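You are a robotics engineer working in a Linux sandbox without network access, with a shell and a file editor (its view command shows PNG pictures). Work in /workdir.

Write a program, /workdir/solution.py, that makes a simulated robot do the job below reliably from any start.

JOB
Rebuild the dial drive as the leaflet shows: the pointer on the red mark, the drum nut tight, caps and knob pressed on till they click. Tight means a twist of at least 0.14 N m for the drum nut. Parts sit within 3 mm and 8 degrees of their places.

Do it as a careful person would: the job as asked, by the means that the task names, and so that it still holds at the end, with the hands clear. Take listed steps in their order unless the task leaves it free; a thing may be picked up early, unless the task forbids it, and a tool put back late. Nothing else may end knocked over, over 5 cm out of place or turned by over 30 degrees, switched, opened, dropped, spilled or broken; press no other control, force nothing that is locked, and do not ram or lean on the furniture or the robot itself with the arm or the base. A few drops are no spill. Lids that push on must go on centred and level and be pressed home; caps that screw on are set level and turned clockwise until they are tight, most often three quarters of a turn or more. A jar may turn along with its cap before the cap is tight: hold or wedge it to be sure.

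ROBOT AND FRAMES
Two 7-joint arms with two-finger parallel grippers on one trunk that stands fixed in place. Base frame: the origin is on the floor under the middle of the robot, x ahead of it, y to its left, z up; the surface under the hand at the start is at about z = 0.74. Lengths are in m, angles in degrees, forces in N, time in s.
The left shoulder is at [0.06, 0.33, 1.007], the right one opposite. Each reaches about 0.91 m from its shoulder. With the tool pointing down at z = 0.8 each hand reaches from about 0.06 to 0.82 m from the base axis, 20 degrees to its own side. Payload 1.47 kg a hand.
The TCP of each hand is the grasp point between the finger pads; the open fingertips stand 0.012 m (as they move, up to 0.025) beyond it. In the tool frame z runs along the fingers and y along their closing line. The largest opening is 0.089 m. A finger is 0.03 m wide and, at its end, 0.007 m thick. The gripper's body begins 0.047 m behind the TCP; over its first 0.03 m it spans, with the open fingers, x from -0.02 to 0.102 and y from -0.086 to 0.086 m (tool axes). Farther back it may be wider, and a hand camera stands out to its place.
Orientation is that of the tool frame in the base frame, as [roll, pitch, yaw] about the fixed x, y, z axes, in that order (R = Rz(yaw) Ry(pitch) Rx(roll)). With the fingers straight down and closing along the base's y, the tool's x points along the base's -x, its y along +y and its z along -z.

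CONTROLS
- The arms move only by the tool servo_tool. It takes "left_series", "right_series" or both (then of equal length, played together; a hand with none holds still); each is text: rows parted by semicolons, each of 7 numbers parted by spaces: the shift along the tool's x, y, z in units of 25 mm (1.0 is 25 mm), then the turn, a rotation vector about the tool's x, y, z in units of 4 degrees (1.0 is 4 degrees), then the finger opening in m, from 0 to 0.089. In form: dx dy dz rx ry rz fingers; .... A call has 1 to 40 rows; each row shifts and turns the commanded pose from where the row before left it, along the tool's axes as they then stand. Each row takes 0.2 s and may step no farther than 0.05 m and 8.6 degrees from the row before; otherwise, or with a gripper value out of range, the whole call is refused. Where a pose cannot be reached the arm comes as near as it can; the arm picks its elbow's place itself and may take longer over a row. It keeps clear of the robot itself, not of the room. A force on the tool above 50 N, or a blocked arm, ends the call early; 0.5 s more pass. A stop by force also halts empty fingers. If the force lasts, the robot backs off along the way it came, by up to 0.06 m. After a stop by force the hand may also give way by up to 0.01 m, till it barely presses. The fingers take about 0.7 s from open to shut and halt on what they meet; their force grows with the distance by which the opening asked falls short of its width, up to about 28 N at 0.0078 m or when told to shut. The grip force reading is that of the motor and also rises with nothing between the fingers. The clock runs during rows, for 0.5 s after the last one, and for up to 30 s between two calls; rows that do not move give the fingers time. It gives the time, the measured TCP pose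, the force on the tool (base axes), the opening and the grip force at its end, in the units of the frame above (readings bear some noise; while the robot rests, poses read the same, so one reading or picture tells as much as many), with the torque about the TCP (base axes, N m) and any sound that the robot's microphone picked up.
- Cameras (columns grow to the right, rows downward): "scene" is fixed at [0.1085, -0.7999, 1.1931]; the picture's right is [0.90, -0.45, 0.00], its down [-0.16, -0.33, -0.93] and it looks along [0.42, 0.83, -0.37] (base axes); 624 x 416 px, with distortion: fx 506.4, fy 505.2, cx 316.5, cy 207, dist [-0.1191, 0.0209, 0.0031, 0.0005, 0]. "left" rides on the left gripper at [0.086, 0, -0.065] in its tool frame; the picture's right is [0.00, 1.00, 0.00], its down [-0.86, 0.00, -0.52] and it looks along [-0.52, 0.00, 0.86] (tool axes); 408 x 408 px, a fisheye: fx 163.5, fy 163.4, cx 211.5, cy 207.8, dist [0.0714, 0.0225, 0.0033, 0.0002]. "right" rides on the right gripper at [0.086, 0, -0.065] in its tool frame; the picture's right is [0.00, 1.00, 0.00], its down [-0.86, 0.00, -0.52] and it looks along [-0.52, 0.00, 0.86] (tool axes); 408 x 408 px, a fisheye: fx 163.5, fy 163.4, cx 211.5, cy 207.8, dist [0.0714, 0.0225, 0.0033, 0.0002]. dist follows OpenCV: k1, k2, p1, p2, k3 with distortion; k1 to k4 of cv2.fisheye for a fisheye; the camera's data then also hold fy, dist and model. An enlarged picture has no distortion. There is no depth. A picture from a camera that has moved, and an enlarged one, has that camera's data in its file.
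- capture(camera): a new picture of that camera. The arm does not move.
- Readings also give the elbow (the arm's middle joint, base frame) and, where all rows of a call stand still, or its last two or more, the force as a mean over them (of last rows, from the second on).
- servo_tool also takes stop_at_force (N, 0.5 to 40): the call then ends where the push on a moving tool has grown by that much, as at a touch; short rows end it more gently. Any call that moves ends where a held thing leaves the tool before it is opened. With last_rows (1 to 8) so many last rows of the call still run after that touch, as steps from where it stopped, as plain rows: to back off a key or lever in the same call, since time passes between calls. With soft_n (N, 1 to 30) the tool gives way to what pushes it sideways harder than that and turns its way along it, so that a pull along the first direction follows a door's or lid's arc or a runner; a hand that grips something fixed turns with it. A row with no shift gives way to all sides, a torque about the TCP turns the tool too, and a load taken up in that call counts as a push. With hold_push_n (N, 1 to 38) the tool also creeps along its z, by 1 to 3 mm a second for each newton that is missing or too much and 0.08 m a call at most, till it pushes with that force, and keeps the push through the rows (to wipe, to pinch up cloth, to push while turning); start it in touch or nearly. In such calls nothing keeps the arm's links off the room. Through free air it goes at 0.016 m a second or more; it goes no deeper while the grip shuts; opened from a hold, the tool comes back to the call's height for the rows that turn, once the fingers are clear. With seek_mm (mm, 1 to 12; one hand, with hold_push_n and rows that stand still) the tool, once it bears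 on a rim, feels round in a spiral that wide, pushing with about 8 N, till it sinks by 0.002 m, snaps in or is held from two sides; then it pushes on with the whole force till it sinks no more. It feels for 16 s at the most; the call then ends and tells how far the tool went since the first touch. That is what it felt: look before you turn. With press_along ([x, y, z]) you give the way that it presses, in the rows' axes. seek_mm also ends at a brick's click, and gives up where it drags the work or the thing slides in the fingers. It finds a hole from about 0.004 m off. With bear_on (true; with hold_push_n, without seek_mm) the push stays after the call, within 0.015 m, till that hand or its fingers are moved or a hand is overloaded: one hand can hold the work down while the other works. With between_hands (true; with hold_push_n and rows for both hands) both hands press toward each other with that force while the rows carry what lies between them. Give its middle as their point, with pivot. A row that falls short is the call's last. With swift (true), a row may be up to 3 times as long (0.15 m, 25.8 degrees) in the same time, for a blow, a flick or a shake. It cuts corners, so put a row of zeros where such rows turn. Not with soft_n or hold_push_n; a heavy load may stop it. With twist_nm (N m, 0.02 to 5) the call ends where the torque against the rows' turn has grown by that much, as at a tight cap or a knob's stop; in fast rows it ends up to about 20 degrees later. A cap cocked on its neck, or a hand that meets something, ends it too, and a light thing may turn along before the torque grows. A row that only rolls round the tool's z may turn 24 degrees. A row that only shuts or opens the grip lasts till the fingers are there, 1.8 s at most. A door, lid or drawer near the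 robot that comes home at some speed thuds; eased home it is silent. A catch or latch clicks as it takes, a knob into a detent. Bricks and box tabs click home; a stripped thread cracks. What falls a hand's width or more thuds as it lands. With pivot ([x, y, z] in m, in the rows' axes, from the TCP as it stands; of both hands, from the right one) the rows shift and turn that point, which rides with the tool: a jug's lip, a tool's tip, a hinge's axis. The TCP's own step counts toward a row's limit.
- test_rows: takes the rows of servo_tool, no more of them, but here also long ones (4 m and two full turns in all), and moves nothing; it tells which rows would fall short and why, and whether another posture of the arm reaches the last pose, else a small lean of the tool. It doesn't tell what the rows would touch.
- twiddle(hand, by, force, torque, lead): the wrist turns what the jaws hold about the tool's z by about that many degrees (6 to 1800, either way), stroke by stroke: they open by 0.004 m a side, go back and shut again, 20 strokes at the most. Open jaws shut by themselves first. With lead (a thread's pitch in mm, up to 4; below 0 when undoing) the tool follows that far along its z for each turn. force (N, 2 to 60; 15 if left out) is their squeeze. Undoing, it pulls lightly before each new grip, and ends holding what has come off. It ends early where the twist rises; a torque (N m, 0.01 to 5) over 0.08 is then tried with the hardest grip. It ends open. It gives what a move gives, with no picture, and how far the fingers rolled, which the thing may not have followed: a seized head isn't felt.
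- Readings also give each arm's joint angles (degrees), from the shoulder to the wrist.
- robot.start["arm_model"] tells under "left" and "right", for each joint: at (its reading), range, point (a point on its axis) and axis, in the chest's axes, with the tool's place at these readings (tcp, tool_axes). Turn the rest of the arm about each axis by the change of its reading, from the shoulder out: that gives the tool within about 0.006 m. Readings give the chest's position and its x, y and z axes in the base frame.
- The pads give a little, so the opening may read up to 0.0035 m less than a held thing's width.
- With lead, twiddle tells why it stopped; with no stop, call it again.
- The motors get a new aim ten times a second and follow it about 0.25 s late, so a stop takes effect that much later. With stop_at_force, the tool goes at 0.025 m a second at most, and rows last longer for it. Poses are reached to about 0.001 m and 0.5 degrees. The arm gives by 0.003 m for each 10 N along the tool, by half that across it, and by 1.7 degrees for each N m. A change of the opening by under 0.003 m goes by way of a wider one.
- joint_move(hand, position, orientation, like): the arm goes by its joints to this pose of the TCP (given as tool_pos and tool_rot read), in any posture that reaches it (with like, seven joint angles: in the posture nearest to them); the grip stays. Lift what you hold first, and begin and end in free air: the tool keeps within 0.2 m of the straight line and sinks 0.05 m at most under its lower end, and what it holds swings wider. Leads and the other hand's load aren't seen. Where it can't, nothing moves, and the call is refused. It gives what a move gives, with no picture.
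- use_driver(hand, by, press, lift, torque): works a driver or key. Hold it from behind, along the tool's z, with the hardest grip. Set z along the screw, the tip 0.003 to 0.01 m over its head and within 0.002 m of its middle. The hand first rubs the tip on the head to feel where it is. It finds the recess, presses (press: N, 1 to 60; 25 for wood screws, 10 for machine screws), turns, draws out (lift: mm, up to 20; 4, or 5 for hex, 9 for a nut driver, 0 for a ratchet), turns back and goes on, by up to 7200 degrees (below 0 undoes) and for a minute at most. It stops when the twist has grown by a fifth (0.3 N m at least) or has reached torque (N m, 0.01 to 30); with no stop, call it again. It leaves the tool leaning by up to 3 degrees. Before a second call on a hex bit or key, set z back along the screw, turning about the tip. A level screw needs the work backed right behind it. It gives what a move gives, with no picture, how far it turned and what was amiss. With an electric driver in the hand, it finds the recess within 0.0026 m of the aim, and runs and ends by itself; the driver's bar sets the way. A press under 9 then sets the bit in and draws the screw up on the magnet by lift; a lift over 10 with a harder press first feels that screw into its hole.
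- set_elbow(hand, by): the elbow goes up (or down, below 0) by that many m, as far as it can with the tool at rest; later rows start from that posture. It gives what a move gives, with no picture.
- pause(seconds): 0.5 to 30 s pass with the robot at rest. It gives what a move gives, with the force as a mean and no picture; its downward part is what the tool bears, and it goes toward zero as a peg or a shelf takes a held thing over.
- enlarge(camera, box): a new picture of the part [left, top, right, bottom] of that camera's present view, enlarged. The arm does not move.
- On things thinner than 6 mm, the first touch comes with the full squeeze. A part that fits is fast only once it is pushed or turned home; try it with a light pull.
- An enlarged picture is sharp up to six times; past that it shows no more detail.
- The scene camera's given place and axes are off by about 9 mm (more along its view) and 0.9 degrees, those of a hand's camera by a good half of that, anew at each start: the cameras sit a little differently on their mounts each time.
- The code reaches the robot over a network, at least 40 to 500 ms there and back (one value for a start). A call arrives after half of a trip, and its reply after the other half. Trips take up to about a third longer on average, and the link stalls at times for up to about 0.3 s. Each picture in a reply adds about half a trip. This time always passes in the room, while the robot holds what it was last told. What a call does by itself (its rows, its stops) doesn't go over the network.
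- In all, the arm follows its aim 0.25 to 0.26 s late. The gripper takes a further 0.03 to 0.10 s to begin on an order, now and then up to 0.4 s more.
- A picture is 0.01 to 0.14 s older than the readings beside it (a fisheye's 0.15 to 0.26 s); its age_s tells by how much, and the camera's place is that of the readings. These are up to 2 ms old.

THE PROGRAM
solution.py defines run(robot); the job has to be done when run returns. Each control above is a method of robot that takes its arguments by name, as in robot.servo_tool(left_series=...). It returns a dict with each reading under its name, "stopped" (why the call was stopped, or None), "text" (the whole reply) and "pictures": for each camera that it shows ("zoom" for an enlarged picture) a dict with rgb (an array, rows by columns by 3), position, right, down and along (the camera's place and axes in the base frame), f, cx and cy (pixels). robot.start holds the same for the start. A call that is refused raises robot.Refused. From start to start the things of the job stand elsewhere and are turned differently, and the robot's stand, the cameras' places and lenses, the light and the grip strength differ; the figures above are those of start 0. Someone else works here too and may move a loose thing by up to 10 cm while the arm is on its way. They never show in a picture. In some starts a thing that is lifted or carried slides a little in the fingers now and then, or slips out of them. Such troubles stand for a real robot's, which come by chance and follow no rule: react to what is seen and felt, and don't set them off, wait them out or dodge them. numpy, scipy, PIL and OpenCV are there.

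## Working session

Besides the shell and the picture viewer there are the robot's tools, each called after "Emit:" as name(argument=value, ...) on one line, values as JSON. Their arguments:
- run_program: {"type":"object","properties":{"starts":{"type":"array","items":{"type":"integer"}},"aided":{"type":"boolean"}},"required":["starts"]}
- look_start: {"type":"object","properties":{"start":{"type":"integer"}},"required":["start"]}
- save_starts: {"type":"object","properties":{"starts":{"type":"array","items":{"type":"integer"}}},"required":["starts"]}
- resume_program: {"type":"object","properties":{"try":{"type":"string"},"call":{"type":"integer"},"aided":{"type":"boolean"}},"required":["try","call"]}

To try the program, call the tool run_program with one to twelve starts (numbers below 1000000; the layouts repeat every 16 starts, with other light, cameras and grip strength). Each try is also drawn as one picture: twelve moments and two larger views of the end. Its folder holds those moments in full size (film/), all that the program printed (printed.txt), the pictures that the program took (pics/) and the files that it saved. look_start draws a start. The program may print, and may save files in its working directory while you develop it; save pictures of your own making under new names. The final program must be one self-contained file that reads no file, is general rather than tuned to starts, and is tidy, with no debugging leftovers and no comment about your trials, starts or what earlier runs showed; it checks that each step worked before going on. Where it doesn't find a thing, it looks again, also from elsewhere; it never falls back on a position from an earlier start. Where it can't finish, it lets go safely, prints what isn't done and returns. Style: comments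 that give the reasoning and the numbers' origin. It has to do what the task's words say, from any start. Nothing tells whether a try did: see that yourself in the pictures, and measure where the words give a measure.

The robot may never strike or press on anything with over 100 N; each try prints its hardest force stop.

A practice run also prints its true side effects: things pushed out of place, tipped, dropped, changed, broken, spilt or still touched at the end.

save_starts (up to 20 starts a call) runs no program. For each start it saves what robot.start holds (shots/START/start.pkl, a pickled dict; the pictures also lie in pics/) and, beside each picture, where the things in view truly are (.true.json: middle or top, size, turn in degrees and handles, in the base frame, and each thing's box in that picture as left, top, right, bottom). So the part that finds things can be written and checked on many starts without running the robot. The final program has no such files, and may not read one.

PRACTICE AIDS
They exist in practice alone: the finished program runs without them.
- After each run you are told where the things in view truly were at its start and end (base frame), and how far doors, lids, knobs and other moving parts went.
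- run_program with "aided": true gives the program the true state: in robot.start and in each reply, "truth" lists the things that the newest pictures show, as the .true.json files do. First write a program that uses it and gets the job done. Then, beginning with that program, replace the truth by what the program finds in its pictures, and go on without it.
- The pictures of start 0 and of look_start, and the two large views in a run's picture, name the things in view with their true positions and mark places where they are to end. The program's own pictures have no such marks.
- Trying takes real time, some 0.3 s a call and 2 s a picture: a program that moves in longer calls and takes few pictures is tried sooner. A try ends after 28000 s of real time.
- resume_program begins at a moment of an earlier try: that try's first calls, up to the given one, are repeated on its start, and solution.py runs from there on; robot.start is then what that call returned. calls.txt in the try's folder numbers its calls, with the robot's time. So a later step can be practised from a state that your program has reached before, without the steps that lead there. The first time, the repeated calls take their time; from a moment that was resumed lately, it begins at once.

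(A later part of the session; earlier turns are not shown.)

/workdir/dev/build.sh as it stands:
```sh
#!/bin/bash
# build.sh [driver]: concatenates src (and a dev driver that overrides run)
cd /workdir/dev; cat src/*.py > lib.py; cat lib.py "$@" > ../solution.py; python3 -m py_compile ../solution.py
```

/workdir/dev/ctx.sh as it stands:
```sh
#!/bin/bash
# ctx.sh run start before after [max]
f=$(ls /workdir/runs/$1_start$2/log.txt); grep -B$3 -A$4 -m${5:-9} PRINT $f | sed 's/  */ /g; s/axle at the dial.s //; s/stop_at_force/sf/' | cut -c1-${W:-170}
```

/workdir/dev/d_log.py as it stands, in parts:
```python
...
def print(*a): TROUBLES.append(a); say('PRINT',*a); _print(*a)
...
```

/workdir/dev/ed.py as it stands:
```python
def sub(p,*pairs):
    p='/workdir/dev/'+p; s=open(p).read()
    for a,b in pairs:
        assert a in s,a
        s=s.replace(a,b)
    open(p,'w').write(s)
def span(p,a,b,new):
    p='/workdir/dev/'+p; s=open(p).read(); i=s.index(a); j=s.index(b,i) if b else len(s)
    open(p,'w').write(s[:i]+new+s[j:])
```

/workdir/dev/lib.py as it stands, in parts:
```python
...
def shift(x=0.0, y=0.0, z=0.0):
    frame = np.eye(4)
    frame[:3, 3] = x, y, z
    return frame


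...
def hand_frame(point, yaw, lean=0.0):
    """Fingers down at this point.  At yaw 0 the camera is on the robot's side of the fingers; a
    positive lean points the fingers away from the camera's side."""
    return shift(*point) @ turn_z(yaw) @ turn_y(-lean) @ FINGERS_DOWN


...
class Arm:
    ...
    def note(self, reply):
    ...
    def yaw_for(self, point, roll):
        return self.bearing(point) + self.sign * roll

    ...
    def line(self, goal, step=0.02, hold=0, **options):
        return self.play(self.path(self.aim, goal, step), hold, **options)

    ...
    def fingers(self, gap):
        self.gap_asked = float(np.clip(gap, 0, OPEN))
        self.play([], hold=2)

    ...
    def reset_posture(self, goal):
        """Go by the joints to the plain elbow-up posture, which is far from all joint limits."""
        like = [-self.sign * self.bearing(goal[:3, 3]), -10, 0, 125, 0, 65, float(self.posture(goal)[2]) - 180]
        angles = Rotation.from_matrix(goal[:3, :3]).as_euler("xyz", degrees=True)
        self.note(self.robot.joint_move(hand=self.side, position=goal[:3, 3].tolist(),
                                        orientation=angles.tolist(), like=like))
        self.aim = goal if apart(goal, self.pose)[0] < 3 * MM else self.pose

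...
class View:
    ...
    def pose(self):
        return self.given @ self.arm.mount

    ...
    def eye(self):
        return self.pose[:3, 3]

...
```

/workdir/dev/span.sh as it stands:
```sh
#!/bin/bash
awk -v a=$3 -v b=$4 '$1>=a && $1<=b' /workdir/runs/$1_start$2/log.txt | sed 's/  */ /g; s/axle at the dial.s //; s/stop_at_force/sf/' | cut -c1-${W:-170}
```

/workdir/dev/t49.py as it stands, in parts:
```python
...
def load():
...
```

View /workdir/runs/029_start111/film.png

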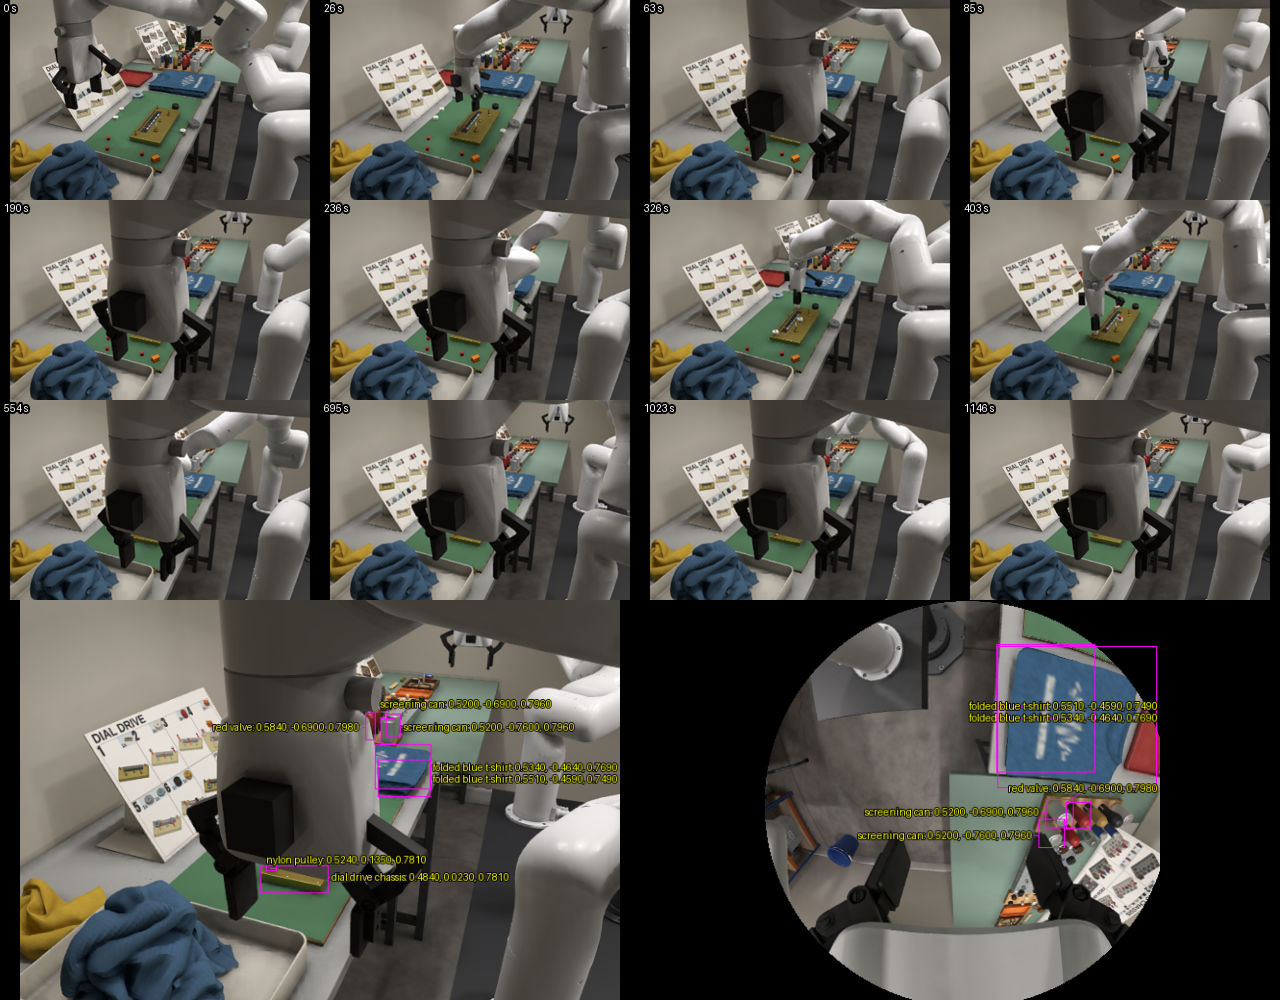

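```bash
cd /workdir/dev; W=330 ./span.sh 029 109 455 800 | grep -v "recognise 2 (0.[0-3]"
```

```text
 455.2 #279 l {'sf': 24} z811.7 F [-8.2, 3.7, 18.4] gap 0.0128 snap 
 458.5 insert l (cap [-112 43] 15) -> True 
 459.7 chassis seen [0.57 0.01] -0.02 113
 459.7 glance_at_dial l -> True 
 459.7 check_seat cap -> <cap [613.6 47.7 793.1] t0> off [-0. 0.1 1. ] ang 0.0 ev 0.79
 459.7 finish (cap [-112 43] 15) l -> (True <cap [613.6 47.7 793.1] t0>) 
 459.7 do (cap [-112 43] 15) -> None [array([ 42, 39, -19, 89, 13, 54, -140])]
 459.7 plan <pointer [ 343.7 -243.8 748.1] t90F> [613.7 -8.3 773.6] -> (Plan 9.5l w26 a30 h60 r305 x-6 False) 
 473.1 TRAVEL [613.7 47. 821.8] [ 325.4 -243.8 814.7] h0.852 got [ 367.4 -201.9 852.3] ang 27.3 post [[0.548, 47.951, 66.77], [0.515, 301.066, 66.362]] [42.3, 39.0, -18.9, 88.6, 13.3, 54.0, -140.4] [110.5, 41.9, -44.4, 104.5, -38.2, 40.4, 82.1]
 475.5 TRAVEL [ 367.4 -201.9 852.3] [ 325.4 -243.8 814.7] h0.820 got [ 367.4 -201.9 852.3] ang 27.3 post [[0.494, 264.647, 63.199], [0.515, 301.066, 66.362]] [110.5, 41.9, -44.4, 104.5, -38.2, 40.4, 82.1] [110.5, 41.9, -44.4, 104.5, -38.2, 40.4, 82.1]
 489.8 TRAVEL [ 420. 200. 1040.] [ 325.4 -243.8 814.7] h0.825 got [ 342.2 -167.1 861.5] ang 32.4 post [[0.415, 50.0, 88.184], [0.515, 301.066, 66.362]] [22.7, -18.9, -2.3, 123.9, -0.9, 74.8, -129.2] [46.2, 29.5, 34.4, 111.0, -78.2, 68.5, 96.3]
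 489.8 pick RAISED OutOfReach('the left arm did not get to [ 0.33 -0.24 0.81]')
 489.8 PRINT pointer: the left arm did not get to [ 0.33 -0.24 0.81]; looking again
 492.4 free_hands -> None 
 499.1 chassis seen [-0.88 1.09] -0.08 147
 499.1 locate_chassis -> None 
 502.4 chassis seen [ 0.47 -0.05] -0.06 104
 502.4 glance_at_dial l -> True 
 502.4 check_seat pointer -> None None
 507.4 chassis seen [-1.05 1.15] -0.06 146
 507.4 locate_chassis -> None 
 512.5 check_seat pointer -> None None
 512.5 finish (pointer None 2.5) -> (False None) 
 599.5 recognise 1 (0.6918 <pointer [ 343.9 -244.1 748.1] t90F>)
 615.4 recognise 2 (0.7523 <pointer [ 343.9 -243.9 748.1] t90F>)
 615.4 recognise 2 (0.7522 <pointer [ 343.9 -243.9 748.1] t90F>)
 615.4 inspect <pointer [ 343.8 -243.8 748.1] t90F> -> <pointer [ 343.9 -243.9 748.1] t90F> 
 615.4 survey -> None board [535.8 -63.7 751.1] <flywheel [674.2 10.3 758.1] t0F> <nut [ 544.7 -230.6 757.6] t0F> <drum [ 681.7 -224.3 761.1] t0F> <knob [ 670.6 -136.5 761.1] t0F> <pointer [ 343.9 -243.9 748.1] t90F>
 615.4 plan <pointer [ 343.9 -243.9 748.1] t90F> [613.7 -8.3 773.6] -> (Plan 10.1l w26 a70 h20 r84 x-5 False) 
 639.5 recognise 3 (0.7675 <pointer [ 343.9 -243.8 748.1] t90F>)
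 662.9 grasp Plan 10.1l w26 a70 h20 r84 x-5 <pointer [ 343.9 -243.8 748.1] t90F> -> None 
 662.9 pick <pointer [ 343.9 -243.9 748.1] t90F> [613.7 -8.3 773.6] -> (l False) 
 669.8 check_load l -> moved [-0.3 0. -0.6] pitch 0.2
 675.5 #373 l {'sf': 3} z778.4 F [0.5, -0.5, 0.5] gap 0.026 STOP 
 675.5 lower l [426.2 33.3 778.7] -> -0.0002867 
 678.2 set_down l -> None 
 684.5 recognise 1 (0.9028 <pointer [435.3 18.5 759.6] t0F>)
 684.5 inspect <pointer [435.9 16.4 759.6] t0> -> <pointer [435.3 18.5 759.6] t0F> 
 684.5 plan <pointer [435.3 18.5 759.6] t0F> [613.7 -8.3 773.6] -> (Plan 0.7l w16 a0 h0 r70 x-0 True) 
 689.9 recognise 2 (0.866 <pointer [434.9 18.6 759.6] t0F>)
 706.2 grasp Plan 0.7l w16 a0 h0 r70 x-0 <pointer [434.9 18.6 759.6] t0F> -> None 
 706.2 pick <pointer [435.3 18.5 759.6] t0F> [613.7 -8.3 773.6] -> (l True) 
 710.1 TRAVEL [434.9 18.6 813.4] [613.7 -8.1 827.7] h0.856 got [525.6 7. 855.1] ang 28.7 post [[0.415, 69.941, 53.137], [0.577, 121.456, 72.031]] [65.3, 49.7, -44.6, 84.2, -142.8, -61.8, 43.4] [42.5, 74.8, -54.3, 25.0, -128.4, -90.1, 83.7]
 712.2 TRAVEL [525.6 7. 855.1] [613.7 -8.1 827.7] h0.856 got [527.1 6.9 855.1] ang 28.2 post [[0.5, 95.959, 65.612], [0.577, 121.456, 72.031]] [42.5, 74.8, -54.3, 25.0, -128.4, -90.1, 83.7] [42.6, 75.0, -55.7, 25.0, -127.0, -90.1, 83.9]
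 715.6 insert RAISED Refused('it found no way there; nothing moved')
 715.6 PRINT pointer: it found no way there; nothing moved; looking again
 719.5 TRAVEL [446.4 62.7 964.4] [435.9 16.6 795.7] h0.816 got [435.8 17.4 786.2] ang 0.4 post [[0.443, 96.416, 75.625], [0.415, 129.86, 50.695]] [72.1, 45.1, -67.2, 83.1, -138.0, -78.6, 65.1] [73.8, 61.0, -62.1, 87.6, -122.8, -66.9, 90.4]
 722.8 TRAVEL [435.8 17.4 786.2] [435.9 16.6 795.7] h0.816 got [434.5 17. 786.5] ang 0.2 post [[0.412, 129.903, 48.722], [0.415, 129.86, 50.695]] [73.8, 61.0, -62.1, 87.6, -122.8, -66.9, 90.4] [74.0, 60.9, -62.0, 87.7, -123.0, -66.8, 90.5]
 726.1 set_down RAISED Refused('it found no way there; nothing moved')
 726.1 free_hands RAISED Refused('it found no way there; nothing moved')
 726.1 PRINT pointer: it found no way there; nothing moved; looking again
 730.0 check_load l -> moved [ 0. -0.1 2.8] pitch 0.3
 735.4 #406 l {'sf': 3} z786.4 F [0.2, -0.1, 1.5] gap 0.0162 STOP 
 735.4 lower l [435.8 16.5 786.5] -> -8.543e-05 
 737.9 set_down l -> None 
 740.5 free_hands -> None 
 744.4 TRAVEL [435.9 16.4 835.4] [571.4 -61.9 885.9] h0.848 got [502.9 -21.2 865.9] ang 48.2 post [[0.421, 129.9, 56.769], [0.582, 30.999, 78.715]] [74.3, 57.9, -64.7, 84.4, -126.5, -72.0, 93.2] [46.5, 74.2, -56.9, 25.3, -126.2, -91.4, 67.3]
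 746.5 TRAVEL [502.9 -21.2 865.9] [571.4 -61.9 885.9] h0.835 got [502.9 -21.2 866. ] ang 48.2 post [[0.501, 80.047, 66.99], [0.582, 30.999, 78.715]] [46.5, 74.2, -56.9, 25.3, -126.2, -91.4, 67.3] [46.5, 74.2, -56.9, 25.3, -126.2, -91.4, 67.3]
 758.4 chassis seen [-1.05 0.99] -0.07 147
 758.4 locate_chassis -> None 
 761.4 chassis seen [0.42 0.08] -0.09 105
 761.4 glance_at_dial l -> True 
 761.4 check_seat pointer -> None None
 765.8 chassis seen [-0.73 1.05] -0.06 147
 765.8 locate_chassis -> None 
 770.6 check_seat pointer -> None None
 770.6 finish (pointer None 2.5) -> (False None) 
```

```bash
cd /workdir/dev; W=200 ./span.sh 029 106 0 680 | grep -v "chassis seen" | head -150
```

```text
 70.7 get_bearings -> None ch [620.8 -64.8 770.8] -90.0 mark -56.1 [array([ 6.8, 2.5, -2.2]), array([ 1.3, 4. , -0.6])]
 162.7 recognise 1 (0.8047 <pointer [426.7 -65.5 759.3] t0F>)
 162.7 inspect <pointer [428.2 -66.6 759.3] t0F> -> <pointer [426.7 -65.5 759.3] t0F> 
 169.8 recognise 1 (0.6848 <pulley [758.7 1.1 751.3] t90F>)
 175.8 recognise 2 (0.3698 <pulley [755.7 1.6 751. ] t90F>)
 175.8 recognise 2 (0.3698 <pulley [755.7 1.6 751. ] t90F>)
 175.8 recognise 2 (0.05236 <cap [759.2 6.9 746. ] t90F>)
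 175.8 recognise 2 (0.02552 <pointer [744.3 -0.5 759.3] t180F>)
 175.8 recognise 2 (0.2982 <flywheel [748.4 19.3 761.3] t47>)
 175.8 recognise 2 (0.1571 <drum [743.3 -6.8 763.5] t108>)
 175.8 recognise 2 (0.1528 <knob [757.7 6.4 755.4] t109>)
 175.8 recognise 2 (0.1058 <nut [761.2 0.7 750.5] t90F>)
 175.8 inspect <pulley [747.7 3.2 759.3] t43> -> None 
 198.1 recognise 1 (0.4117 <pulley [360.4 -94.2 753.5] t60>)
 204.2 recognise 2 (0.1702 <pulley [364.4 -90.4 746.6] t60>)
 204.2 recognise 2 (0.1702 <pulley [364.4 -90.4 746.6] t60>)
 204.2 recognise 2 (0.0227 <cap [364.9 -85.9 745.8] t0F>)
 204.2 recognise 2 (0.04095 <pointer [360.2 -56.1 766.8] t90F>)
 204.2 recognise 2 (0.09391 <flywheel [325.7 -89. 762.1] t70>)
 204.2 recognise 2 (0.1354 <drum [383.5 -81.7 768.7] t90F>)
 204.2 recognise 2 (0.1101 <knob [341.4 -82.8 757.8] t64>)
 204.2 recognise 2 (0.02445 <nut [362.1 -57.9 750.6] t90F>)
 204.2 inspect <pulley [360.6 -74.5 751.2] t90F> -> None 
 225.1 recognise 1 (0.3977 <pulley [413.9 288.3 755.7] t118>)
 232.3 recognise 2 (0.1604 <pulley [423.6 286.8 751.1] t90F>)
 232.3 recognise 2 (0.1604 <pulley [423.6 286.8 751.1] t90F>)
 232.3 recognise 2 (0.05594 <cap [432. 264.6 745.9] t90F>)
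 232.3 recognise 2 (0.04679 <pointer [421.7 292.6 747.8] t90F>)
 232.3 recognise 2 (0.1828 <flywheel [440.7 249.4 763.6] t77>)
 232.3 recognise 2 (0.1546 <drum [413.9 292.1 763.6] t118>)
 232.3 recognise 2 (0.1318 <knob [432.6 295.8 755.3] t90F>)
 232.3 recognise 2 (0.03811 <nut [422.3 299.7 750.4] t90F>)
 232.3 inspect <pulley [428.5 282. 750.1] t96> -> None 
 257.8 recognise 1 (0.2913 <pulley [653.8 -65.7 777.8] t55>)
 263.8 recognise 2 (0.1328 <pulley [643.2 -99.4 775.3] t0F>)
 263.8 recognise 2 (0.1328 <pulley [643.2 -99.4 775.3] t0F>)
 263.8 recognise 2 (0.07128 <cap [637.8 -71.3 777. ] t90F>)
 263.8 recognise 2 (0.03713 <pointer [617.4 -79.4 778.8] t90F>)
 263.8 recognise 2 (0.2837 <flywheel [626.9 -78.3 795.4] t118>)
 263.8 recognise 2 (0.1792 <drum [630.4 -70.8 795.6] t92>)
 263.8 recognise 2 (0.2201 <knob [641.7 -99.1 782.5] t92>)
 263.8 recognise 2 (0.09401 <nut [618.7 -80.5 781.6] t90F>)
 263.8 inspect <pulley [631.6 -80.2 779.6] t59> -> None 
 287.6 recognise 1 (0.2086 <pulley [ 489.1 -446.8 744.3] t0F>)
 294.9 recognise 2 (0.08325 <pulley [ 468.5 -453.3 751. ] t90F>)
 294.9 recognise 2 (0.08325 <pulley [ 468.5 -453.3 751. ] t90F>)
 294.9 recognise 2 (0.0209 <cap [ 479.3 -471.4 746. ] t90F>)
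 294.9 recognise 2 (0.02899 <pointer [ 486. -444.5 748.3] t0F>)
 294.9 recognise 2 (0.1112 <flywheel [ 478.8 -462.4 763.6] t66>)
 294.9 recognise 2 (0.06819 <drum [ 477.8 -457.9 768.6] t90F>)
 294.9 recognise 2 (0.1601 <knob [ 483.9 -447.3 755.3] t90F>)
 294.9 recognise 2 (0.03306 <nut [ 490.4 -446.4 746.3] t0F>)
 294.9 inspect <pulley [ 488. -456.7 750.1] t39> -> None 
 316.3 recognise 1 (0.4405 <pulley [660. 8. 781.] t51>)
 322.4 recognise 2 (0.1973 <pulley [658.7 8.1 782.6] t51>)
 322.4 recognise 2 (0.1973 <pulley [658.7 8.1 782.6] t51>)
 322.4 recognise 2 (0.1555 <cap [648.5 -5.5 775.5] t104>)
 322.4 recognise 2 (0.02418 <pointer [658.8 9.8 797.8] t90F>)
 322.4 recognise 2 (0.2424 <flywheel [637.3 -3. 788.1] t96>)
 322.4 recognise 2 (0.151 <drum [639.7 -7.6 799.5] t90F>)
 322.4 recognise 2 (0.2054 <knob [640.5 -0.3 785.9] t84>)
 322.4 recognise 2 (0.1385 <nut [644.8 34.5 780.5] t67>)
 322.4 inspect <pulley [641.5 12.1 775.3] t0F> -> None 
 342.4 recognise 1 (0.4491 <pulley [ 666.1 -135.8 773.7] t126>)
 348.8 recognise 2 (0.2328 <pulley [ 659.4 -128.6 782.1] t90F>)
 348.8 recognise 2 (0.2328 <pulley [ 659.4 -128.6 782.1] t90F>)
 348.8 recognise 2 (0.05666 <cap [ 649.1 -125.9 776.8] t90F>)
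 348.8 recognise 2 (0.05227 <pointer [ 655.7 -124.4 778.8] t90F>)
 348.8 recognise 2 (0.1279 <flywheel [ 648.7 -118.8 794.6] t90F>)
 348.8 recognise 2 (0.0787 <drum [ 635.2 -118.9 799.6] t90F>)
 348.8 recognise 2 (0.2427 <knob [ 643.4 -124.1 786.4] t95>)
 348.8 recognise 2 (0.164 <nut [ 657.4 -128. 781.4] t90F>)
 348.8 inspect <pulley [ 641.9 -140.6 775.3] t0F> -> None 
 368.6 recognise 1 (0.5627 <pulley [666.6 -27. 773.2] t127>)
 374.9 recognise 2 (0.2471 <pulley [636.5 -18.3 782. ] t90F>)
 374.9 recognise 2 (0.2471 <pulley [636.5 -18.3 782. ] t90F>)
 374.9 recognise 2 (0.1261 <cap [648.8 -10.6 775.9] t68>)
 374.9 recognise 2 (0.0396 <pointer [663.7 -37. 778.8] t90F>)
 374.9 recognise 2 (0.3108 <flywheel [638.9 -34.9 794.5] t90F>)
 374.9 recognise 2 (0.2444 <drum [641.9 -37.6 799.5] t90F>)
 374.9 recognise 2 (0.2767 <knob [642. -40.8 786.3] t90F>)
 374.9 recognise 2 (0.1199 <nut [618.2 -28.3 783.5] t117>)
 374.9 inspect <pulley [641.5 -26.5 778.4] t29> -> None 
 396.8 recognise 1 (0.4834 <pulley [666.5 -30.4 773.2] t55>)
 403.1 recognise 2 (0.217 <pulley [636.3 -16.8 782.1] t90F>)
 403.1 recognise 2 (0.217 <pulley [636.3 -16.8 782.1] t90F>)
 403.1 recognise 2 (0.1634 <cap [645.2 -12.6 776.3] t96>)
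 403.1 recognise 2 (0.03829 <pointer [664.1 -36.7 778.8] t90F>)
 403.1 recognise 2 (0.3125 <flywheel [638.8 -35.7 794.5] t90F>)
 403.1 recognise 2 (0.2322 <drum [641.8 -37.8 799.6] t90F>)
 403.1 recognise 2 (0.2583 <knob [641.8 -41.7 786.3] t90F>)
 403.1 recognise 2 (0.1313 <nut [661.1 -44. 779.2] t81>)
 403.1 inspect <pulley [641.3 -26.4 778.8] t29> -> None 
 403.1 survey -> None board [583.8 -64.4 750.8] <knob [398.5 -19. 749.8] t0F> <drum [ 460.2 -289.9 760.8] t0F> <flywheel [ 445.1 -209.7 757.8] t0F> <cap [398.4 115.1 745.8] t0F> <nut [ 729.9 -245.7 75
 403.1 plan <pulley [706.6 112.4 755.3] t0F> [ 663.8 -176.8 776.8] -> (Plan 1.9l w23 a0 h0 r69 x-0 False) 
 434.4 recognise 1 (0.8465 <pulley [706.7 112.7 755.3] t0F>)
 448.2 grasp Plan 1.9l w23 a0 h0 r69 x-0 <pulley [706.7 112.7 755.3] t0F> -> None 
 448.2 pick <pulley [706.6 112.4 755.3] t0F> [ 663.8 -176.8 776.8] -> (l False) 
 453.3 check_load l -> moved [-0.3 0. 0. ] pitch 0.7
 457.1 #150 l {'sf': 3} z777.2 F [0.2, -1.0, 0.1] gap 0.0225 STOP 
 457.1 lower l [483.5 15.5 777.2] -> -2.268e-06 
 460.0 set_down l -> None 
 460.0 plan <pulley [483.7 15.6 755.3] t0F> [ 663.8 -176.8 776.8] -> (Plan 2.2r w23 a0 h0 r49 x-0 True) 
 475.5 recognise 1 (0.8271 <pulley [484.5 13.9 755.3] t0F>)
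 488.8 grasp Plan 2.2r w23 a0 h0 r49 x-0 <pulley [484.5 13.9 755.3] t0F> -> None 
 488.8 pick <pulley [483.7 15.6 755.3] t0F> [ 663.8 -176.8 776.8] -> (r True) 
 494.1 glance_at_dial r -> True 
 494.1 check_load r -> moved [-0.7 -0. 0.9] pitch 0.5
 499.6 glance_at_dial r -> True 
 499.6 check_load r -> moved [-0.3 -0. 0.5] pitch 0.2
 513.8 #181 r {'sf': 5} z803.9 F [0.7, -2.0, 0.0] gap 0.0229 STOP 
 513.8 lower r [ 663.4 -176. 805.4] -> -0.001488 
 516.7 insert r (pulley [112 43] 6) -> True 
 518.1 glance_at_dial r -> True 
 518.1 check_seat pulley -> <pulley [ 663.7 -176.8 781. ] t0> off [-0.1 -0. -0.3] ang 0.0 ev 0.80
 518.1 finish (pulley [112 43] 6) r -> (True <pulley [ 663.7 -176.8 781. ] t0>) 
 518.1 do (pulley [112 43] 6) -> None [array([ 46, 48, -44, 85, 36, 62, -126])]
 518.1 plan <pulley [719.5 154.3 755.3] t0F> [611.8 -72.8 776.8] -> (Plan 3.1l w23 a0 h0 r53 x-4 True) 
 532.9 recognise 1 (0.83 <pulley [720. 154.6 755.3] t0F>)
 549.1 grasp Plan 3.1l w23 a0 h0 r53 x-4 <pulley [720. 154.6 755.3] t0F> -> None 
 549.1 pick <pulley [719.5 154.3 755.3] t0F> [611.8 -72.8 776.8] -> (l True) 
 554.2 glance_at_dial l -> True 
 554.2 check_load l -> moved [-0.1 -0. 0.6] pitch 0.2
 570.5 #213 l {'sf': 5} z803.8 F [-1.1, 0.7, 0.5] gap 0.0223 STOP 
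 570.5 lower l [608.2 -73.4 804.2] -> -0.0004059 
 573.4 insert l (pulley [ 8 -9] 6) -> True 
 574.8 glance_at_dial l -> True 
 574.8 check_seat pulley -> <pulley [611.8 -72.6 781.3] t0> off [0. 0.1 0.1] ang 0.0 ev 0.80
 574.8 finish (pulley [ 8 -9] 6) l -> (True <pulley [611.8 -72.6 781.3] t0>) 
 574.8 do (pulley [ 8 -9] 6) -> None [array([ 50, 54, -24, 64, 21, 66, -144])]
 673.2 recognise 1 (0.6544 <pulley [758.5 0.5 751.3] t90F>)
 679.5 recognise 2 (0.5986 <pulley [759. 0.6 751. ] t90F>)
 679.5 recognise 2 (0.5986 <pulley [759. 0.6 751. ] t90F>)
 679.5 recognise 2 (0.046 <cap [762.6 -4.2 746. ] t90F>)
 679.5 recognise 2 (0.03717 <pointer [760.4 3.5 747.8] t90F>)
 679.5 recognise 2 (0.2131 <flywheel [754.5 -4.3 757.2] t106>)
 679.5 recognise 2 (0.1578 <drum [742.8 14.8 769.1] t106>)
 679.5 recognise 2 (0.1481 <knob [762. 5.8 755.4] t90F>)
 679.5 recognise 2 (0.1122 <nut [761.5 0.4 750.4] t90F>)
 679.5 inspect <pulley [758.1 0.6 751.3] t90F> -> <pulley [759. 0.6 751. ] t90F> 
 679.5 survey -> None board [583.9 -64.3 750.8] <drum [ 460.5 -290.2 760.8] t0F> <knob [398.7 -18.9 749.8] t0F> <nut [ 730.2 -245.6 757.3] t0F> <flywheel [ 445.3 -209.7 757.8] t0F> <cap [398.7 115. 74
 679.5 plan <pulley [759. 0.6 751. ] t90F> [663.8 47.2 776.8] -> (Plan 10.7r w23 a60 h30 r220 x-12 False) 
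```

```bash
cd /workdir/runs; for d in 026_* 029_*; do echo "$d TRAVEL $(grep -c TRAVEL $d/log.txt)"; grep " do (" $d/log.txt | sed 's/.*array(\[//; s/\].*//; s/ //g' | awk -F, '{printf "%s,%s,%s|%s,%s  ",$1,$2,$3,$5,$6} END{print ""}'; done; python3 - <<'E'
import pickle
d=pickle.load(open('/workdir/shots/'+sorted(__import__('os').listdir('/workdir/shots'))[0]+'/start.pkl','rb'))
print(d['arm_model']['left']['range'],d['arm_model']['right']['range'])
E
grep -n "joint_move" 029_start109/calls.txt; grep -n " 71[0-9]\.\| 72[0-9]\." 029_start109/calls.txt
```

```text
026_start100 TRAVEL 

026_start101 TRAVEL 

026_start102 TRAVEL 

026_start103 TRAVEL 

026_start104 TRAVEL 

026_start105 TRAVEL 

029_start106 TRAVEL 2
46,48,-44|36,62  50,54,-24|21,66  174,-62,-124|-51,74  32,37,-21|14,55  40,33,-16|9,50  172,-65,-117|-57,77  168,-82,-94|-74,80  34,29,-16|10,49  38,40,-10|8,58  33,26,-14|8,51  168,-71,-100|-69,86  171,-78,-91|-81,90  
029_start107 TRAVEL 0
31,62,-6|24,54  25,50,3|-2,63  18,51,-5|5,65  31,48,-12|6,47  23,48,6|-6,62  18,44,0|-12,50  4,52,20|-4,60  7,49,29|-24,63  22,60,30|-34,62  8,47,29|-23,65  -2,44,34|-26,63  2,50,31|-26,63  
029_start108 TRAVEL 0
36,34,-18|13,52  33,52,-5|0,53  28,44,-11|11,60  37,34,-19|13,51  36,48,-12|6,48  26,43,-6|5,58  40,53,-10|10,66  26,50,-9|27,48  29,49,-12|10,64  34,53,-4|-9,45  21,47,1|-1,65  1,40,33|-23,63  
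029_start109 TRAVEL 10
20,30,-5|3,49  44,43,-7|5,58  39,39,-16|13,56  19,28,-4|1,49  51,42,-16|12,57  42,39,-19|13,54  31,42,-1|1,58  46,43,-1|-9,50  42,32,-10|7,52  34,19,-13|5,47  24,30,12|-7,54  9,43,31|-23,65  
029_start110 TRAVEL 0
40,32,-26|18,50  34,51,-14|12,64  55,39,-32|13,48  32,30,-17|10,50  41,50,-13|8,50  41,38,-20|13,54  -4,43,35|-24,62  13,57,31|-35,60  49,54,-20|9,44  42,48,-22|13,55  18,42,2|-1,61  -4,35,34|-22,60  
029_start111 TRAVEL 1
61,27,-37|22,48  65,26,-27|16,46  67,26,-47|26,47  64,42,-29|21,58  71,23,-35|15,44  63,21,-42|18,45  80,36,-58|38,54  61,27,-19|12,48  84,38,-45|30,54  87,22,-56|25,49  174,-53,-111|-53,70  174,-70,-96|-70,87  
[[-175.0, 175.0], [-116.0, 118.0], [-175.0, 175.0], [-3.0, 181.0], [-175.0, 175.0], [-95.0, 178.0], [-175.0, 175.0]] [[-175.0, 175.0], [-116.0, 118.0], [-175.0, 175.0], [-3.0, 181.0], [-175.0, 175.0], [-95.0, 178.0], [-175.0, 175.0]]
1:1 1.0 s joint_move
2:2 2.9 s joint_move
291:291 483.6 s joint_move
417:417 754.3 s joint_move
392:392 710.1 s pause
393:393 711.0 s servo_tool
394:394 712.2 s pause
395:395 713.6 s servo_tool
396:396 715.6 s servo_tool
397:397 718.3 s servo_tool
398:398 719.5 s pause
399:399 721.6 s servo_tool
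400:400 722.8 s pause
401:401 724.1 s servo_tool
402:402 726.1 s servo_tool
403:403 728.8 s servo_toolgrep: 026_start100/log.txt: No such file or directory
grep: 026_start100/log.txt: No such file or directory
grep: 026_start101/log.txt: No such file or directory
grep: 026_start101/log.txt: No such file or directory
grep: 026_start102/log.txt: No such file or directory
grep: 026_start102/log.txt: No such file or directory
grep: 026_start103/log.txt: No such file or directory
grep: 026_start103/log.txt: No such file or directory
grep: 026_start104/log.txt: No such file or directory
grep: 026_start104/log.txt: No such file or directory
grep: 026_start105/log.txt: No such file or directory
grep: 026_start105/log.txt: No such file or directory
```

```bash
cd /workdir/dev; grep -h TRAVEL ../runs/026_*/log.txt ../runs/029_start1{06,07,08,10,11}/log.txt | sed 's/  */ /g' | cut -c1-330; W=200 ./ctx.sh 029 111 8 6
```

```text
 988.1 TRAVEL [663.8 -3.8 826.6] [613.2 -57.6 883.4] h0.845 got [620.1 -51.4 879.6] ang 10.6 post [[0.597, 113.226, 70.425], [0.59, 31.003, 73.933]] [169.9, -82.0, -93.6, 64.2, -75.3, 82.0, -36.7] [175.7, -77.9, -88.8, 66.6, -80.5, 91.1, -110.8]
1471.3 TRAVEL [655.4 -3.9 891.9] [ 270. 560. 1060.] h0.915 got [ 258.2 561. 1066.1] ang 1.0 post [[0.598, 30.08, 76.299], [0.381, 40.0, 94.779]] [171.6, -75.9, -89.7, 64.9, -79.4, 92.2, -121.1] [57.9, -85.7, -39.3, 123.7, -52.5, 127.4, -75.1]
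 696.0 TRAVEL [414.8 -74.5 943.2] [ 270. -560. 1060.] h0.917 got [ 260.8 -558.4 1064.5] ang 0.4 post [[0.37, 136.519, 61.838], [0.381, 40.0, 94.733]] [82.1, -14.7, -46.7, 134.6, -6.5, 47.9, -33.4] [41.5, -72.1, -43.6, 126.5, -45.3, 111.9, -87.3]
 595.3 check_seat knob -> <knob [461.2 -49.5 800. ] t0> off [ 0. -0. 0.4] ang 0.0 ev 0.65
 595.3 finish (knob [ 72 -25] 18) r -> (True <knob [461.2 -49.5 800. ] t0>) 
 595.3 do (knob [ 72 -25] 18) -> None [array([ 87, 22, -56, 121, 25, 49, -144])]
 595.3 plan <nut [396.7 272.8 750.3] t56> [464.3 84.7 797.6] -> (Plan 8.2l w22 a30 h27 r60 x-11 True) 
 608.7 recognise 3 (0.6074 <nut [396.6 272.8 750.4] t56>)
 614.3 #393 l {'sf': 6} z819.5 F [-1.4, 0.8, 1.3] gap 0.0304 STOP 
 616.5 grasp RAISED Trouble('a finger met something beside the nut')
 616.5 pick RAISED Trouble('a finger met something beside the nut')
 616.5 PRINT nut: a finger met something beside the nut; looking again
 619.0 free_hands -> None 
 624.2 chassis seen [0.3 0.82] -0.01 133
 624.2 locate_chassis -> None 
 627.1 chassis seen [-0.03 -0.09] -0.03 86
 627.1 glance_at_dial l -> True 
 627.1 check_seat nut -> None Nonegrep: ../runs/026_*/log.txt: No such file or directory
```

```bash
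cd /workdir/dev; cat > d_raw.py <<'E'

class A(Arm):
    def __init__(s,r,side):
        s.robot,s.side=r,side; s.sign=1 if side=='left' else -1; s.mount=np.eye(4); s.load=None; s.heard=''; s.unreached=[]; s.shoulder=np.array([.06,.33*s.sign,1.007]); s.note(r.start); s.aim=s.pose; s.gap_asked=0.
def run(robot):
    np.set_printoptions(precision=2,suppress=True,linewidth=200)
    a=A(robot,'left'); print(a.pose, a.gap, a.joints)
    for point,roll in [(p,r) for p in [(.42,.2,1.04),tuple(a.pose[:3,3]),(.42,.2,.95),(.5,.2,1.04),(.35,.3,1.04)] for r in (50,120,200,280)]:
        try:
            a.reset_posture(hand_frame(point,a.yaw_for(point,roll))); print('OK',point,roll,a.joints,a.reply['clock']); break
        except robot.Refused as e: print('refused',point,roll,e)
E
./build.sh d_raw.py
```

```text
(no output)
```

Emit:
resume_program(try="029_start109", call=396)

```text
start 109: the program ran to its end; ended at 714 s after 20 calls; force stops 0; side effects: dd pointer is still touched; picture: runs/030_start109/film.png
truly, at the start (base frame, m): dial drive chassis middle [0.571, -0.065, 0.781], turned -90.0 degrees; nylon pulley middle [0.411, 0.047, 0.755], turned -177.0 degrees; nylon pulley middle [0.453, 0.17, 0.755], turned 105.0 degrees; nylon pulley middle [0.63, 0.119, 0.755], turned 59.0 degrees; cord drum middle [0.682, -0.225, 0.761], turned -107.0 degrees; zinc flywheel middle [0.675, 0.01, 0.758], turned 105.0 degrees; orange pointer middle [0.344, -0.244, 0.757], turned 90.0 degrees; red axle cap middle [0.397, -0.156, 0.757], turned 153.0 degrees; red axle cap middle [0.672, 0.078, 0.757], turned -169.0 degrees; red axle cap middle [0.579, 0.11, 0.757], turned 124.0 degrees; drum nut middle [0.545, -0.231, 0.757], turned -87.0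 degrees; black drive knob middle [0.671, -0.137, 0.761], turned 156.0 degrees; green job board middle [0.535, -0.065, 0.745], turned -90.0 degrees; blue t-shirt middle [0.572, 0.388, 0.788]; wash basket middle [0.55, 0.38, 0.765], turned -180.0 degrees; folded blue t-shirt middle [0.534, -0.514, 0.769], turned -89.0 degrees
truly, at the end (base frame, m): dial drive chassis middle [0.571, -0.065, 0.781], turned -90.0 degrees; nylon pulley middle [0.614, -0.176, 0.781], turned 127.0 degrees; nylon pulley middle [0.614, 0.048, 0.781], turned 130.0 degrees; nylon pulley middle [0.562, -0.072, 0.781], turned 35.0 degrees; cord drum middle [0.682, -0.225, 0.761], turned -107.0 degrees; zinc flywheel middle [0.675, 0.01, 0.758], turned 105.0 degrees; orange pointer middle [0.436, 0.069, 0.914], turned -119.0 degrees; red axle cap middle [0.614, -0.177, 0.792], turned 141.0 degrees; red axle cap middle [0.672, 0.078, 0.757], turned -169.0 degrees; red axle cap middle [0.579, 0.11, 0.757], turned 124.0 degrees; drum nut middle [0.545, -0.231, 0.757], turned -87.0 degrees; black drive knob middle [0.671, -0.137, 0.761], turned 156.0 degrees; green job board middle [0.535, -0.065, 0.745], turned -90.0 degrees; blue t-shirt middle [0.572, 0.388, 0.788]; wash basket middle [0.55, 0.38, 0.765], turned -180.0 degrees; folded blue t-shirt middle [0.534, -0.514, 0.769], turned -89.0 degrees
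[[-0.48 -0.88 -0.    0.44]
 [-0.88  0.48 -0.    0.07]
 [ 0.   -0.   -1.    0.94]
 [ 0.    0.    0.    1.  ]] 0.0161 [74.9, 52.0, -76.9, 84.6, -129.1, -83.1, 58.5]
refused (0.42, 0.2, 1.04) 50 it found no way there; nothing moved
refused (0.42, 0.2, 1.04) 120 it found no way there; nothing moved
refused (0.42, 0.2, 1.04) 200 it found no way there; nothing moved
refused (0.42, 0.2, 1.04) 280 it found no way there; nothing moved
refused (np.float64(0.4441), np.float64(0.0654), np.float64(0.9391)) 50 it found no way there; nothing moved
refused (np.float64(0.4441), np.float64(0.0654), np.float64(0.9391)) 120 it found no way there; nothing moved
refused (np.float64(0.4441), np.float64(0.0654), np.float64(0.9391)) 200 it found no way there; nothing moved
refused (np.float64(0.4441), np.float64(0.0654), np.float64(0.9391)) 280 it found no way there; nothing moved
refused (0.42, 0.2, 0.95) 50 it found no way there; nothing moved
refused (0.42, 0.2, 0.95) 120 it found no way there; nothing moved
refused (0.42, 0.2, 0.95) 200 it found no way there; nothing moved
refused (0.42, 0.2, 0.95) 280 it found no way there; nothing moved
refused (0.5, 0.2, 1.04) 50 it found no way there; nothing moved
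refused (0.5, 0.2, 1.04) 120 it found no way there; nothing moved
refused (0.5, 0.2, 1.04) 200 it found no way there; nothing moved
refused (0.5, 0.2, 1.04) 280 it found no way there; nothing moved
refused (0.35, 0.3, 1.04) 50 it found no way there; nothing moved
refused (0.35, 0.3, 1.04) 120 it found no way there; nothing moved
refused (0.35, 0.3, 1.04) 200 it found no way there; nothing moved
refused (0.35, 0.3, 1.04) 280 it found no way there; nothing moved
```

```bash
cd /workdir/dev; python3 - <<'E'
from ed import *
span('d_raw.py',"def run(robot):",None,'''def attempt(a,robot):
    for point,roll in [(p,r) for p in [(.42,.2,1.04),(.5,.05,1.1),(.27,.56,1.06),(.6,.1,1.15)] for r in (50,200)]:
        try:
            a.reset_posture(hand_frame(point,a.yaw_for(point,roll))); print('OK',point,roll,a.joints,a.reply['clock']); return True
        except robot.Refused as e: pass
    print('all refused',a.pose[:3,3],a.joints)
def run(robot):
    np.set_printoptions(precision=2,suppress=True,linewidth=200)
    a=A(robot,'left'); print(a.pose, a.gap, a.joints)
    if attempt(a,robot): return
    start=a.aim
    a.line(shift(z=.785-start[2,3])@start,hold=2,stop_at_force=3); a.fingers(.05); a.line(start,hold=2)
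    if attempt(a,robot): return
    a.line(shift(z=.08)@start,hold=2)
    if attempt(a,robot): return
''')
E
./build.sh d_raw.py
```

```text
(no output)
```

Emit:
resume_program(try="029_start109", call=396)

```text
start 109: the program ran to its end; ended at 728 s after 12 calls; force stops 0; side effects: none; picture: runs/031_start109/film.png
truly, at the start (base frame, m): dial drive chassis middle [0.571, -0.065, 0.781], turned -90.0 degrees; nylon pulley middle [0.411, 0.047, 0.755], turned -177.0 degrees; nylon pulley middle [0.453, 0.17, 0.755], turned 105.0 degrees; nylon pulley middle [0.63, 0.119, 0.755], turned 59.0 degrees; cord drum middle [0.682, -0.225, 0.761], turned -107.0 degrees; zinc flywheel middle [0.675, 0.01, 0.758], turned 105.0 degrees; orange pointer middle [0.344, -0.244, 0.757], turned 90.0 degrees; red axle cap middle [0.397, -0.156, 0.757], turned 153.0 degrees; red axle cap middle [0.672, 0.078, 0.757], turned -169.0 degrees; red axle cap middle [0.579, 0.11, 0.757], turned 124.0 degrees; drum nut middle [0.545, -0.231, 0.757], turned -87.0 degrees; black drive knob middle [0.671, -0.137, 0.761], turned 156.0 degrees; green job board middle [0.535, -0.065, 0.745], turned -90.0 degrees; blue t-shirt middle [0.572, 0.388, 0.788]; wash basket middle [0.55, 0.38, 0.765], turned -180.0 degrees; folded blue t-shirt middle [0.534, -0.514, 0.769], turned -89.0 degrees
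truly, at the end (base frame, m): dial drive chassis middle [0.571, -0.065, 0.781], turned -90.0 degrees; nylon pulley middle [0.614, -0.176, 0.781], turned 127.0 degrees; nylon pulley middle [0.614, 0.048, 0.781], turned 130.0 degrees; nylon pulley middle [0.562, -0.072, 0.781], turned 35.0 degrees; cord drum middle [0.682, -0.225, 0.761], turned -107.0 degrees; zinc flywheel middle [0.675, 0.01, 0.758], turned 105.0 degrees; orange pointer middle [0.437, 0.069, 0.759], turned -119.0 degrees; red axle cap middle [0.614, -0.177, 0.792], turned 141.0 degrees; red axle cap middle [0.672, 0.078, 0.757], turned -169.0 degrees; red axle cap middle [0.579, 0.11, 0.757], turned 124.0 degrees; drum nut middle [0.545, -0.231, 0.757], turned -87.0 degrees; black drive knob middle [0.671, -0.137, 0.761], turned 156.0 degrees; blue t-shirt middle [0.572, 0.388, 0.788]; wash basket middle [0.55, 0.38, 0.765], turned -180.0 degrees; folded blue t-shirt middle [0.534, -0.514, 0.769], turned -89.0 degrees; screening can middle [0.52, -0.74, 0.796], turned -90.0 degrees
[[-0.48 -0.88 -0.    0.44]
 [-0.88  0.48 -0.    0.07]
 [ 0.   -0.   -1.    0.94]
 [ 0.    0.    0.    1.  ]] 0.0161 [74.9, 52.0, -76.9, 84.6, -129.1, -83.1, 58.5]
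all refused [0.44 0.07 0.94] [74.9, 52.0, -76.9, 84.6, -129.1, -83.1, 58.5]
OK (0.42, 0.2, 1.04) 50 [24.1, -18.6, -3.6, 123.6, -1.2, 75.0, -128.7] 728.2
```

```bash
cd /workdir/dev; python3 - <<'E'
from ed import *
span('d_raw.py',"def run(robot):",None,'''def run(robot):
    np.set_printoptions(precision=3,suppress=True,linewidth=200)
    a=A(robot,'left'); print(robot.start.keys()); print([l for l in robot.start['text'].split('\\n') if not l.startswith(('left_','right_','chest'))])
    for d in((0,0,.03),(0,0,.05),(0,0,-.02),(0,0,.004),(0,0,.03),(0,0,-.05)):
        a.line(shift(*d)@a.aim,hold=2)
        print(d,a.aim[:3,3],a.pose[:3,3],a.joints,[k for k in a.reply if not k.startswith(('left_','right_','chest'))],a.reply['stopped'],[l for l in a.reply['text'].split('\\n') if not l.startswith(('left_','right_','chest'))])
''')
E
./build.sh d_raw.py
```

```text
(no output)
```

Emit:
resume_program(try="029_start109", call=396)

```text
start 109: the program crashed; ended at 715 s after 3 calls; force stops 0; side effects: none; picture: runs/032_start109/film.png
truly, at the start (base frame, m): dial drive chassis middle [0.571, -0.065, 0.781], turned -90.0 degrees; nylon pulley middle [0.411, 0.047, 0.755], turned -177.0 degrees; nylon pulley middle [0.453, 0.17, 0.755], turned 105.0 degrees; nylon pulley middle [0.63, 0.119, 0.755], turned 59.0 degrees; cord drum middle [0.682, -0.225, 0.761], turned -107.0 degrees; zinc flywheel middle [0.675, 0.01, 0.758], turned 105.0 degrees; orange pointer middle [0.344, -0.244, 0.757], turned 90.0 degrees; red axle cap middle [0.397, -0.156, 0.757], turned 153.0 degrees; red axle cap middle [0.672, 0.078, 0.757], turned -169.0 degrees; red axle cap middle [0.579, 0.11, 0.757], turned 124.0 degrees; drum nut middle [0.545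, -0.231, 0.757], turned -87.0 degrees; black drive knob middle [0.671, -0.137, 0.761], turned 156.0 degrees; green job board middle [0.535, -0.065, 0.745], turned -90.0 degrees; blue t-shirt middle [0.572, 0.388, 0.788]; wash basket middle [0.55, 0.38, 0.765], turned -180.0 degrees; folded blue t-shirt middle [0.534, -0.514, 0.769], turned -89.0 degrees
truly, at the end (base frame, m): dial drive chassis middle [0.571, -0.065, 0.781], turned -90.0 degrees; nylon pulley middle [0.614, -0.176, 0.781], turned 127.0 degrees; nylon pulley middle [0.614, 0.048, 0.781], turned 130.0 degrees; nylon pulley middle [0.562, -0.072, 0.781], turned 35.0 degrees; cord drum middle [0.682, -0.225, 0.761], turned -107.0 degrees; zinc flywheel middle [0.675, 0.01, 0.758], turned 105.0 degrees; orange pointer middle [0.436, 0.071, 0.759], turned -119.0 degrees; red axle cap middle [0.614, -0.177, 0.792], turned 141.0 degrees; red axle cap middle [0.672, 0.078, 0.757], turned -169.0 degrees; red axle cap middle [0.579, 0.11, 0.757], turned 124.0 degrees; drum nut middle [0.545, -0.231, 0.757], turned -87.0 degrees; black drive knob middle [0.671, -0.137, 0.761], turned 156.0 degrees; green job board middle [0.535, -0.065, 0.745], turned -90.0 degrees; folded blue t-shirt middle [0.534, -0.514, 0.769], turned -89.0 degrees; screening can middle [0.52, -0.74, 0.796], turned -90.0 degrees; folded blue t-shirt middle [0.551, -0.509, 0.749], turned -91.0 degrees
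dict_keys(['stopped', 'text', 'clock', 'left_tool_pos', 'left_tool_rot', 'left_wrist_force', 'left_torque', 'left_finger_gap', 'left_gripper_force', 'left_joint angles', 'left_elbow', 'right_tool_pos', 'right_tool_rot', 'right_wrist_force', 'right_torque', 'right_finger_gap', 'right_gripper_force', 'right_joint angles', 'right_elbow', "left joints allow a turn about the tool's z of", 'chest position', 'chest axes', 'pictures', 'arm_model'])
['clock: 711.1', "left joints allow a turn about the tool's z of: [260.0, -120.0]"]
(0, 0, 0.03) [0.444 0.065 0.969] [0.445 0.066 0.969] [73.8, 50.8, -78.1, 80.5, -130.3, -86.9, 60.0] ['stopped', 'text', 'clock', "left joints allow a turn about the tool's z of", 'pictures'] None ['clock: 712.5', "left joints allow a turn about the tool's z of: [260.0, -120.0]"]
(0, 0, 0.05) [0.444 0.065 1.019] [0.445 0.066 1.019] [70.3, 47.8, -76.6, 71.4, -133.6, -92.9, 64.1] ['stopped', 'text', 'clock', "left joints allow a turn about the tool's z of", 'heard', 'pictures'] None ['clock: 714.1', "left joints allow a turn about the tool's z of: [260.0, -110.0]", 'heard: thud']
Traceback (most recent call last):
  File "solution.py", line 2001, in run
    a.line(shift(*d)@a.aim,hold=2)
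    ~~~~~~^^^^^^^^^^^^^^^^^^^^^^^^
  File "solution.py", line 241, in line
    return self.play(self.path(self.aim, goal, step), hold, **options)
           ~~~~~~~~~^^^^^^^^^^^^^^^^^^^^^^^^^^^^^^^^^^^^^^^^^^^^^^^^^^
  File "solution.py", line 231, in play
    raise Trouble(f"the {self.side} arm was halted ({self.reply['stopped']})")
<run_path>.Trouble: the left arm was halted (stopped in row 1 (left hand): the held thing left the tool; the commanded pose is now the measured one)
```

```bash
cd /workdir/dev; python3 - <<'E'
from ed import *
span('d_raw.py',"def run(robot):",None,'''def run(robot):
    np.set_printoptions(precision=4,suppress=True,linewidth=200)
    a=A(robot,'left'); print(robot.start['text'])
    for d in((0,0,.04),(0,0,.003),(0,0,.01),(0,0,-.01),(.004,0,0),(.02,0,0),(-.05,0,0)):
        a.line(shift(*d)@a.aim,stop_at_force=30) if d[0]==.004 else a.line(shift(*d)@a.aim)
        print(d,a.aim[:3,3],a.pose[:3,3],a.joints,[k for k in a.reply if not k.startswith(('left_','right_','chest'))],a.reply['stopped'],[l for l in a.reply['text'].split('\\n') if not l.startswith(('left_','right_','chest'))])
''')
E
./build.sh d_raw.py
```

```text
(no output)
```

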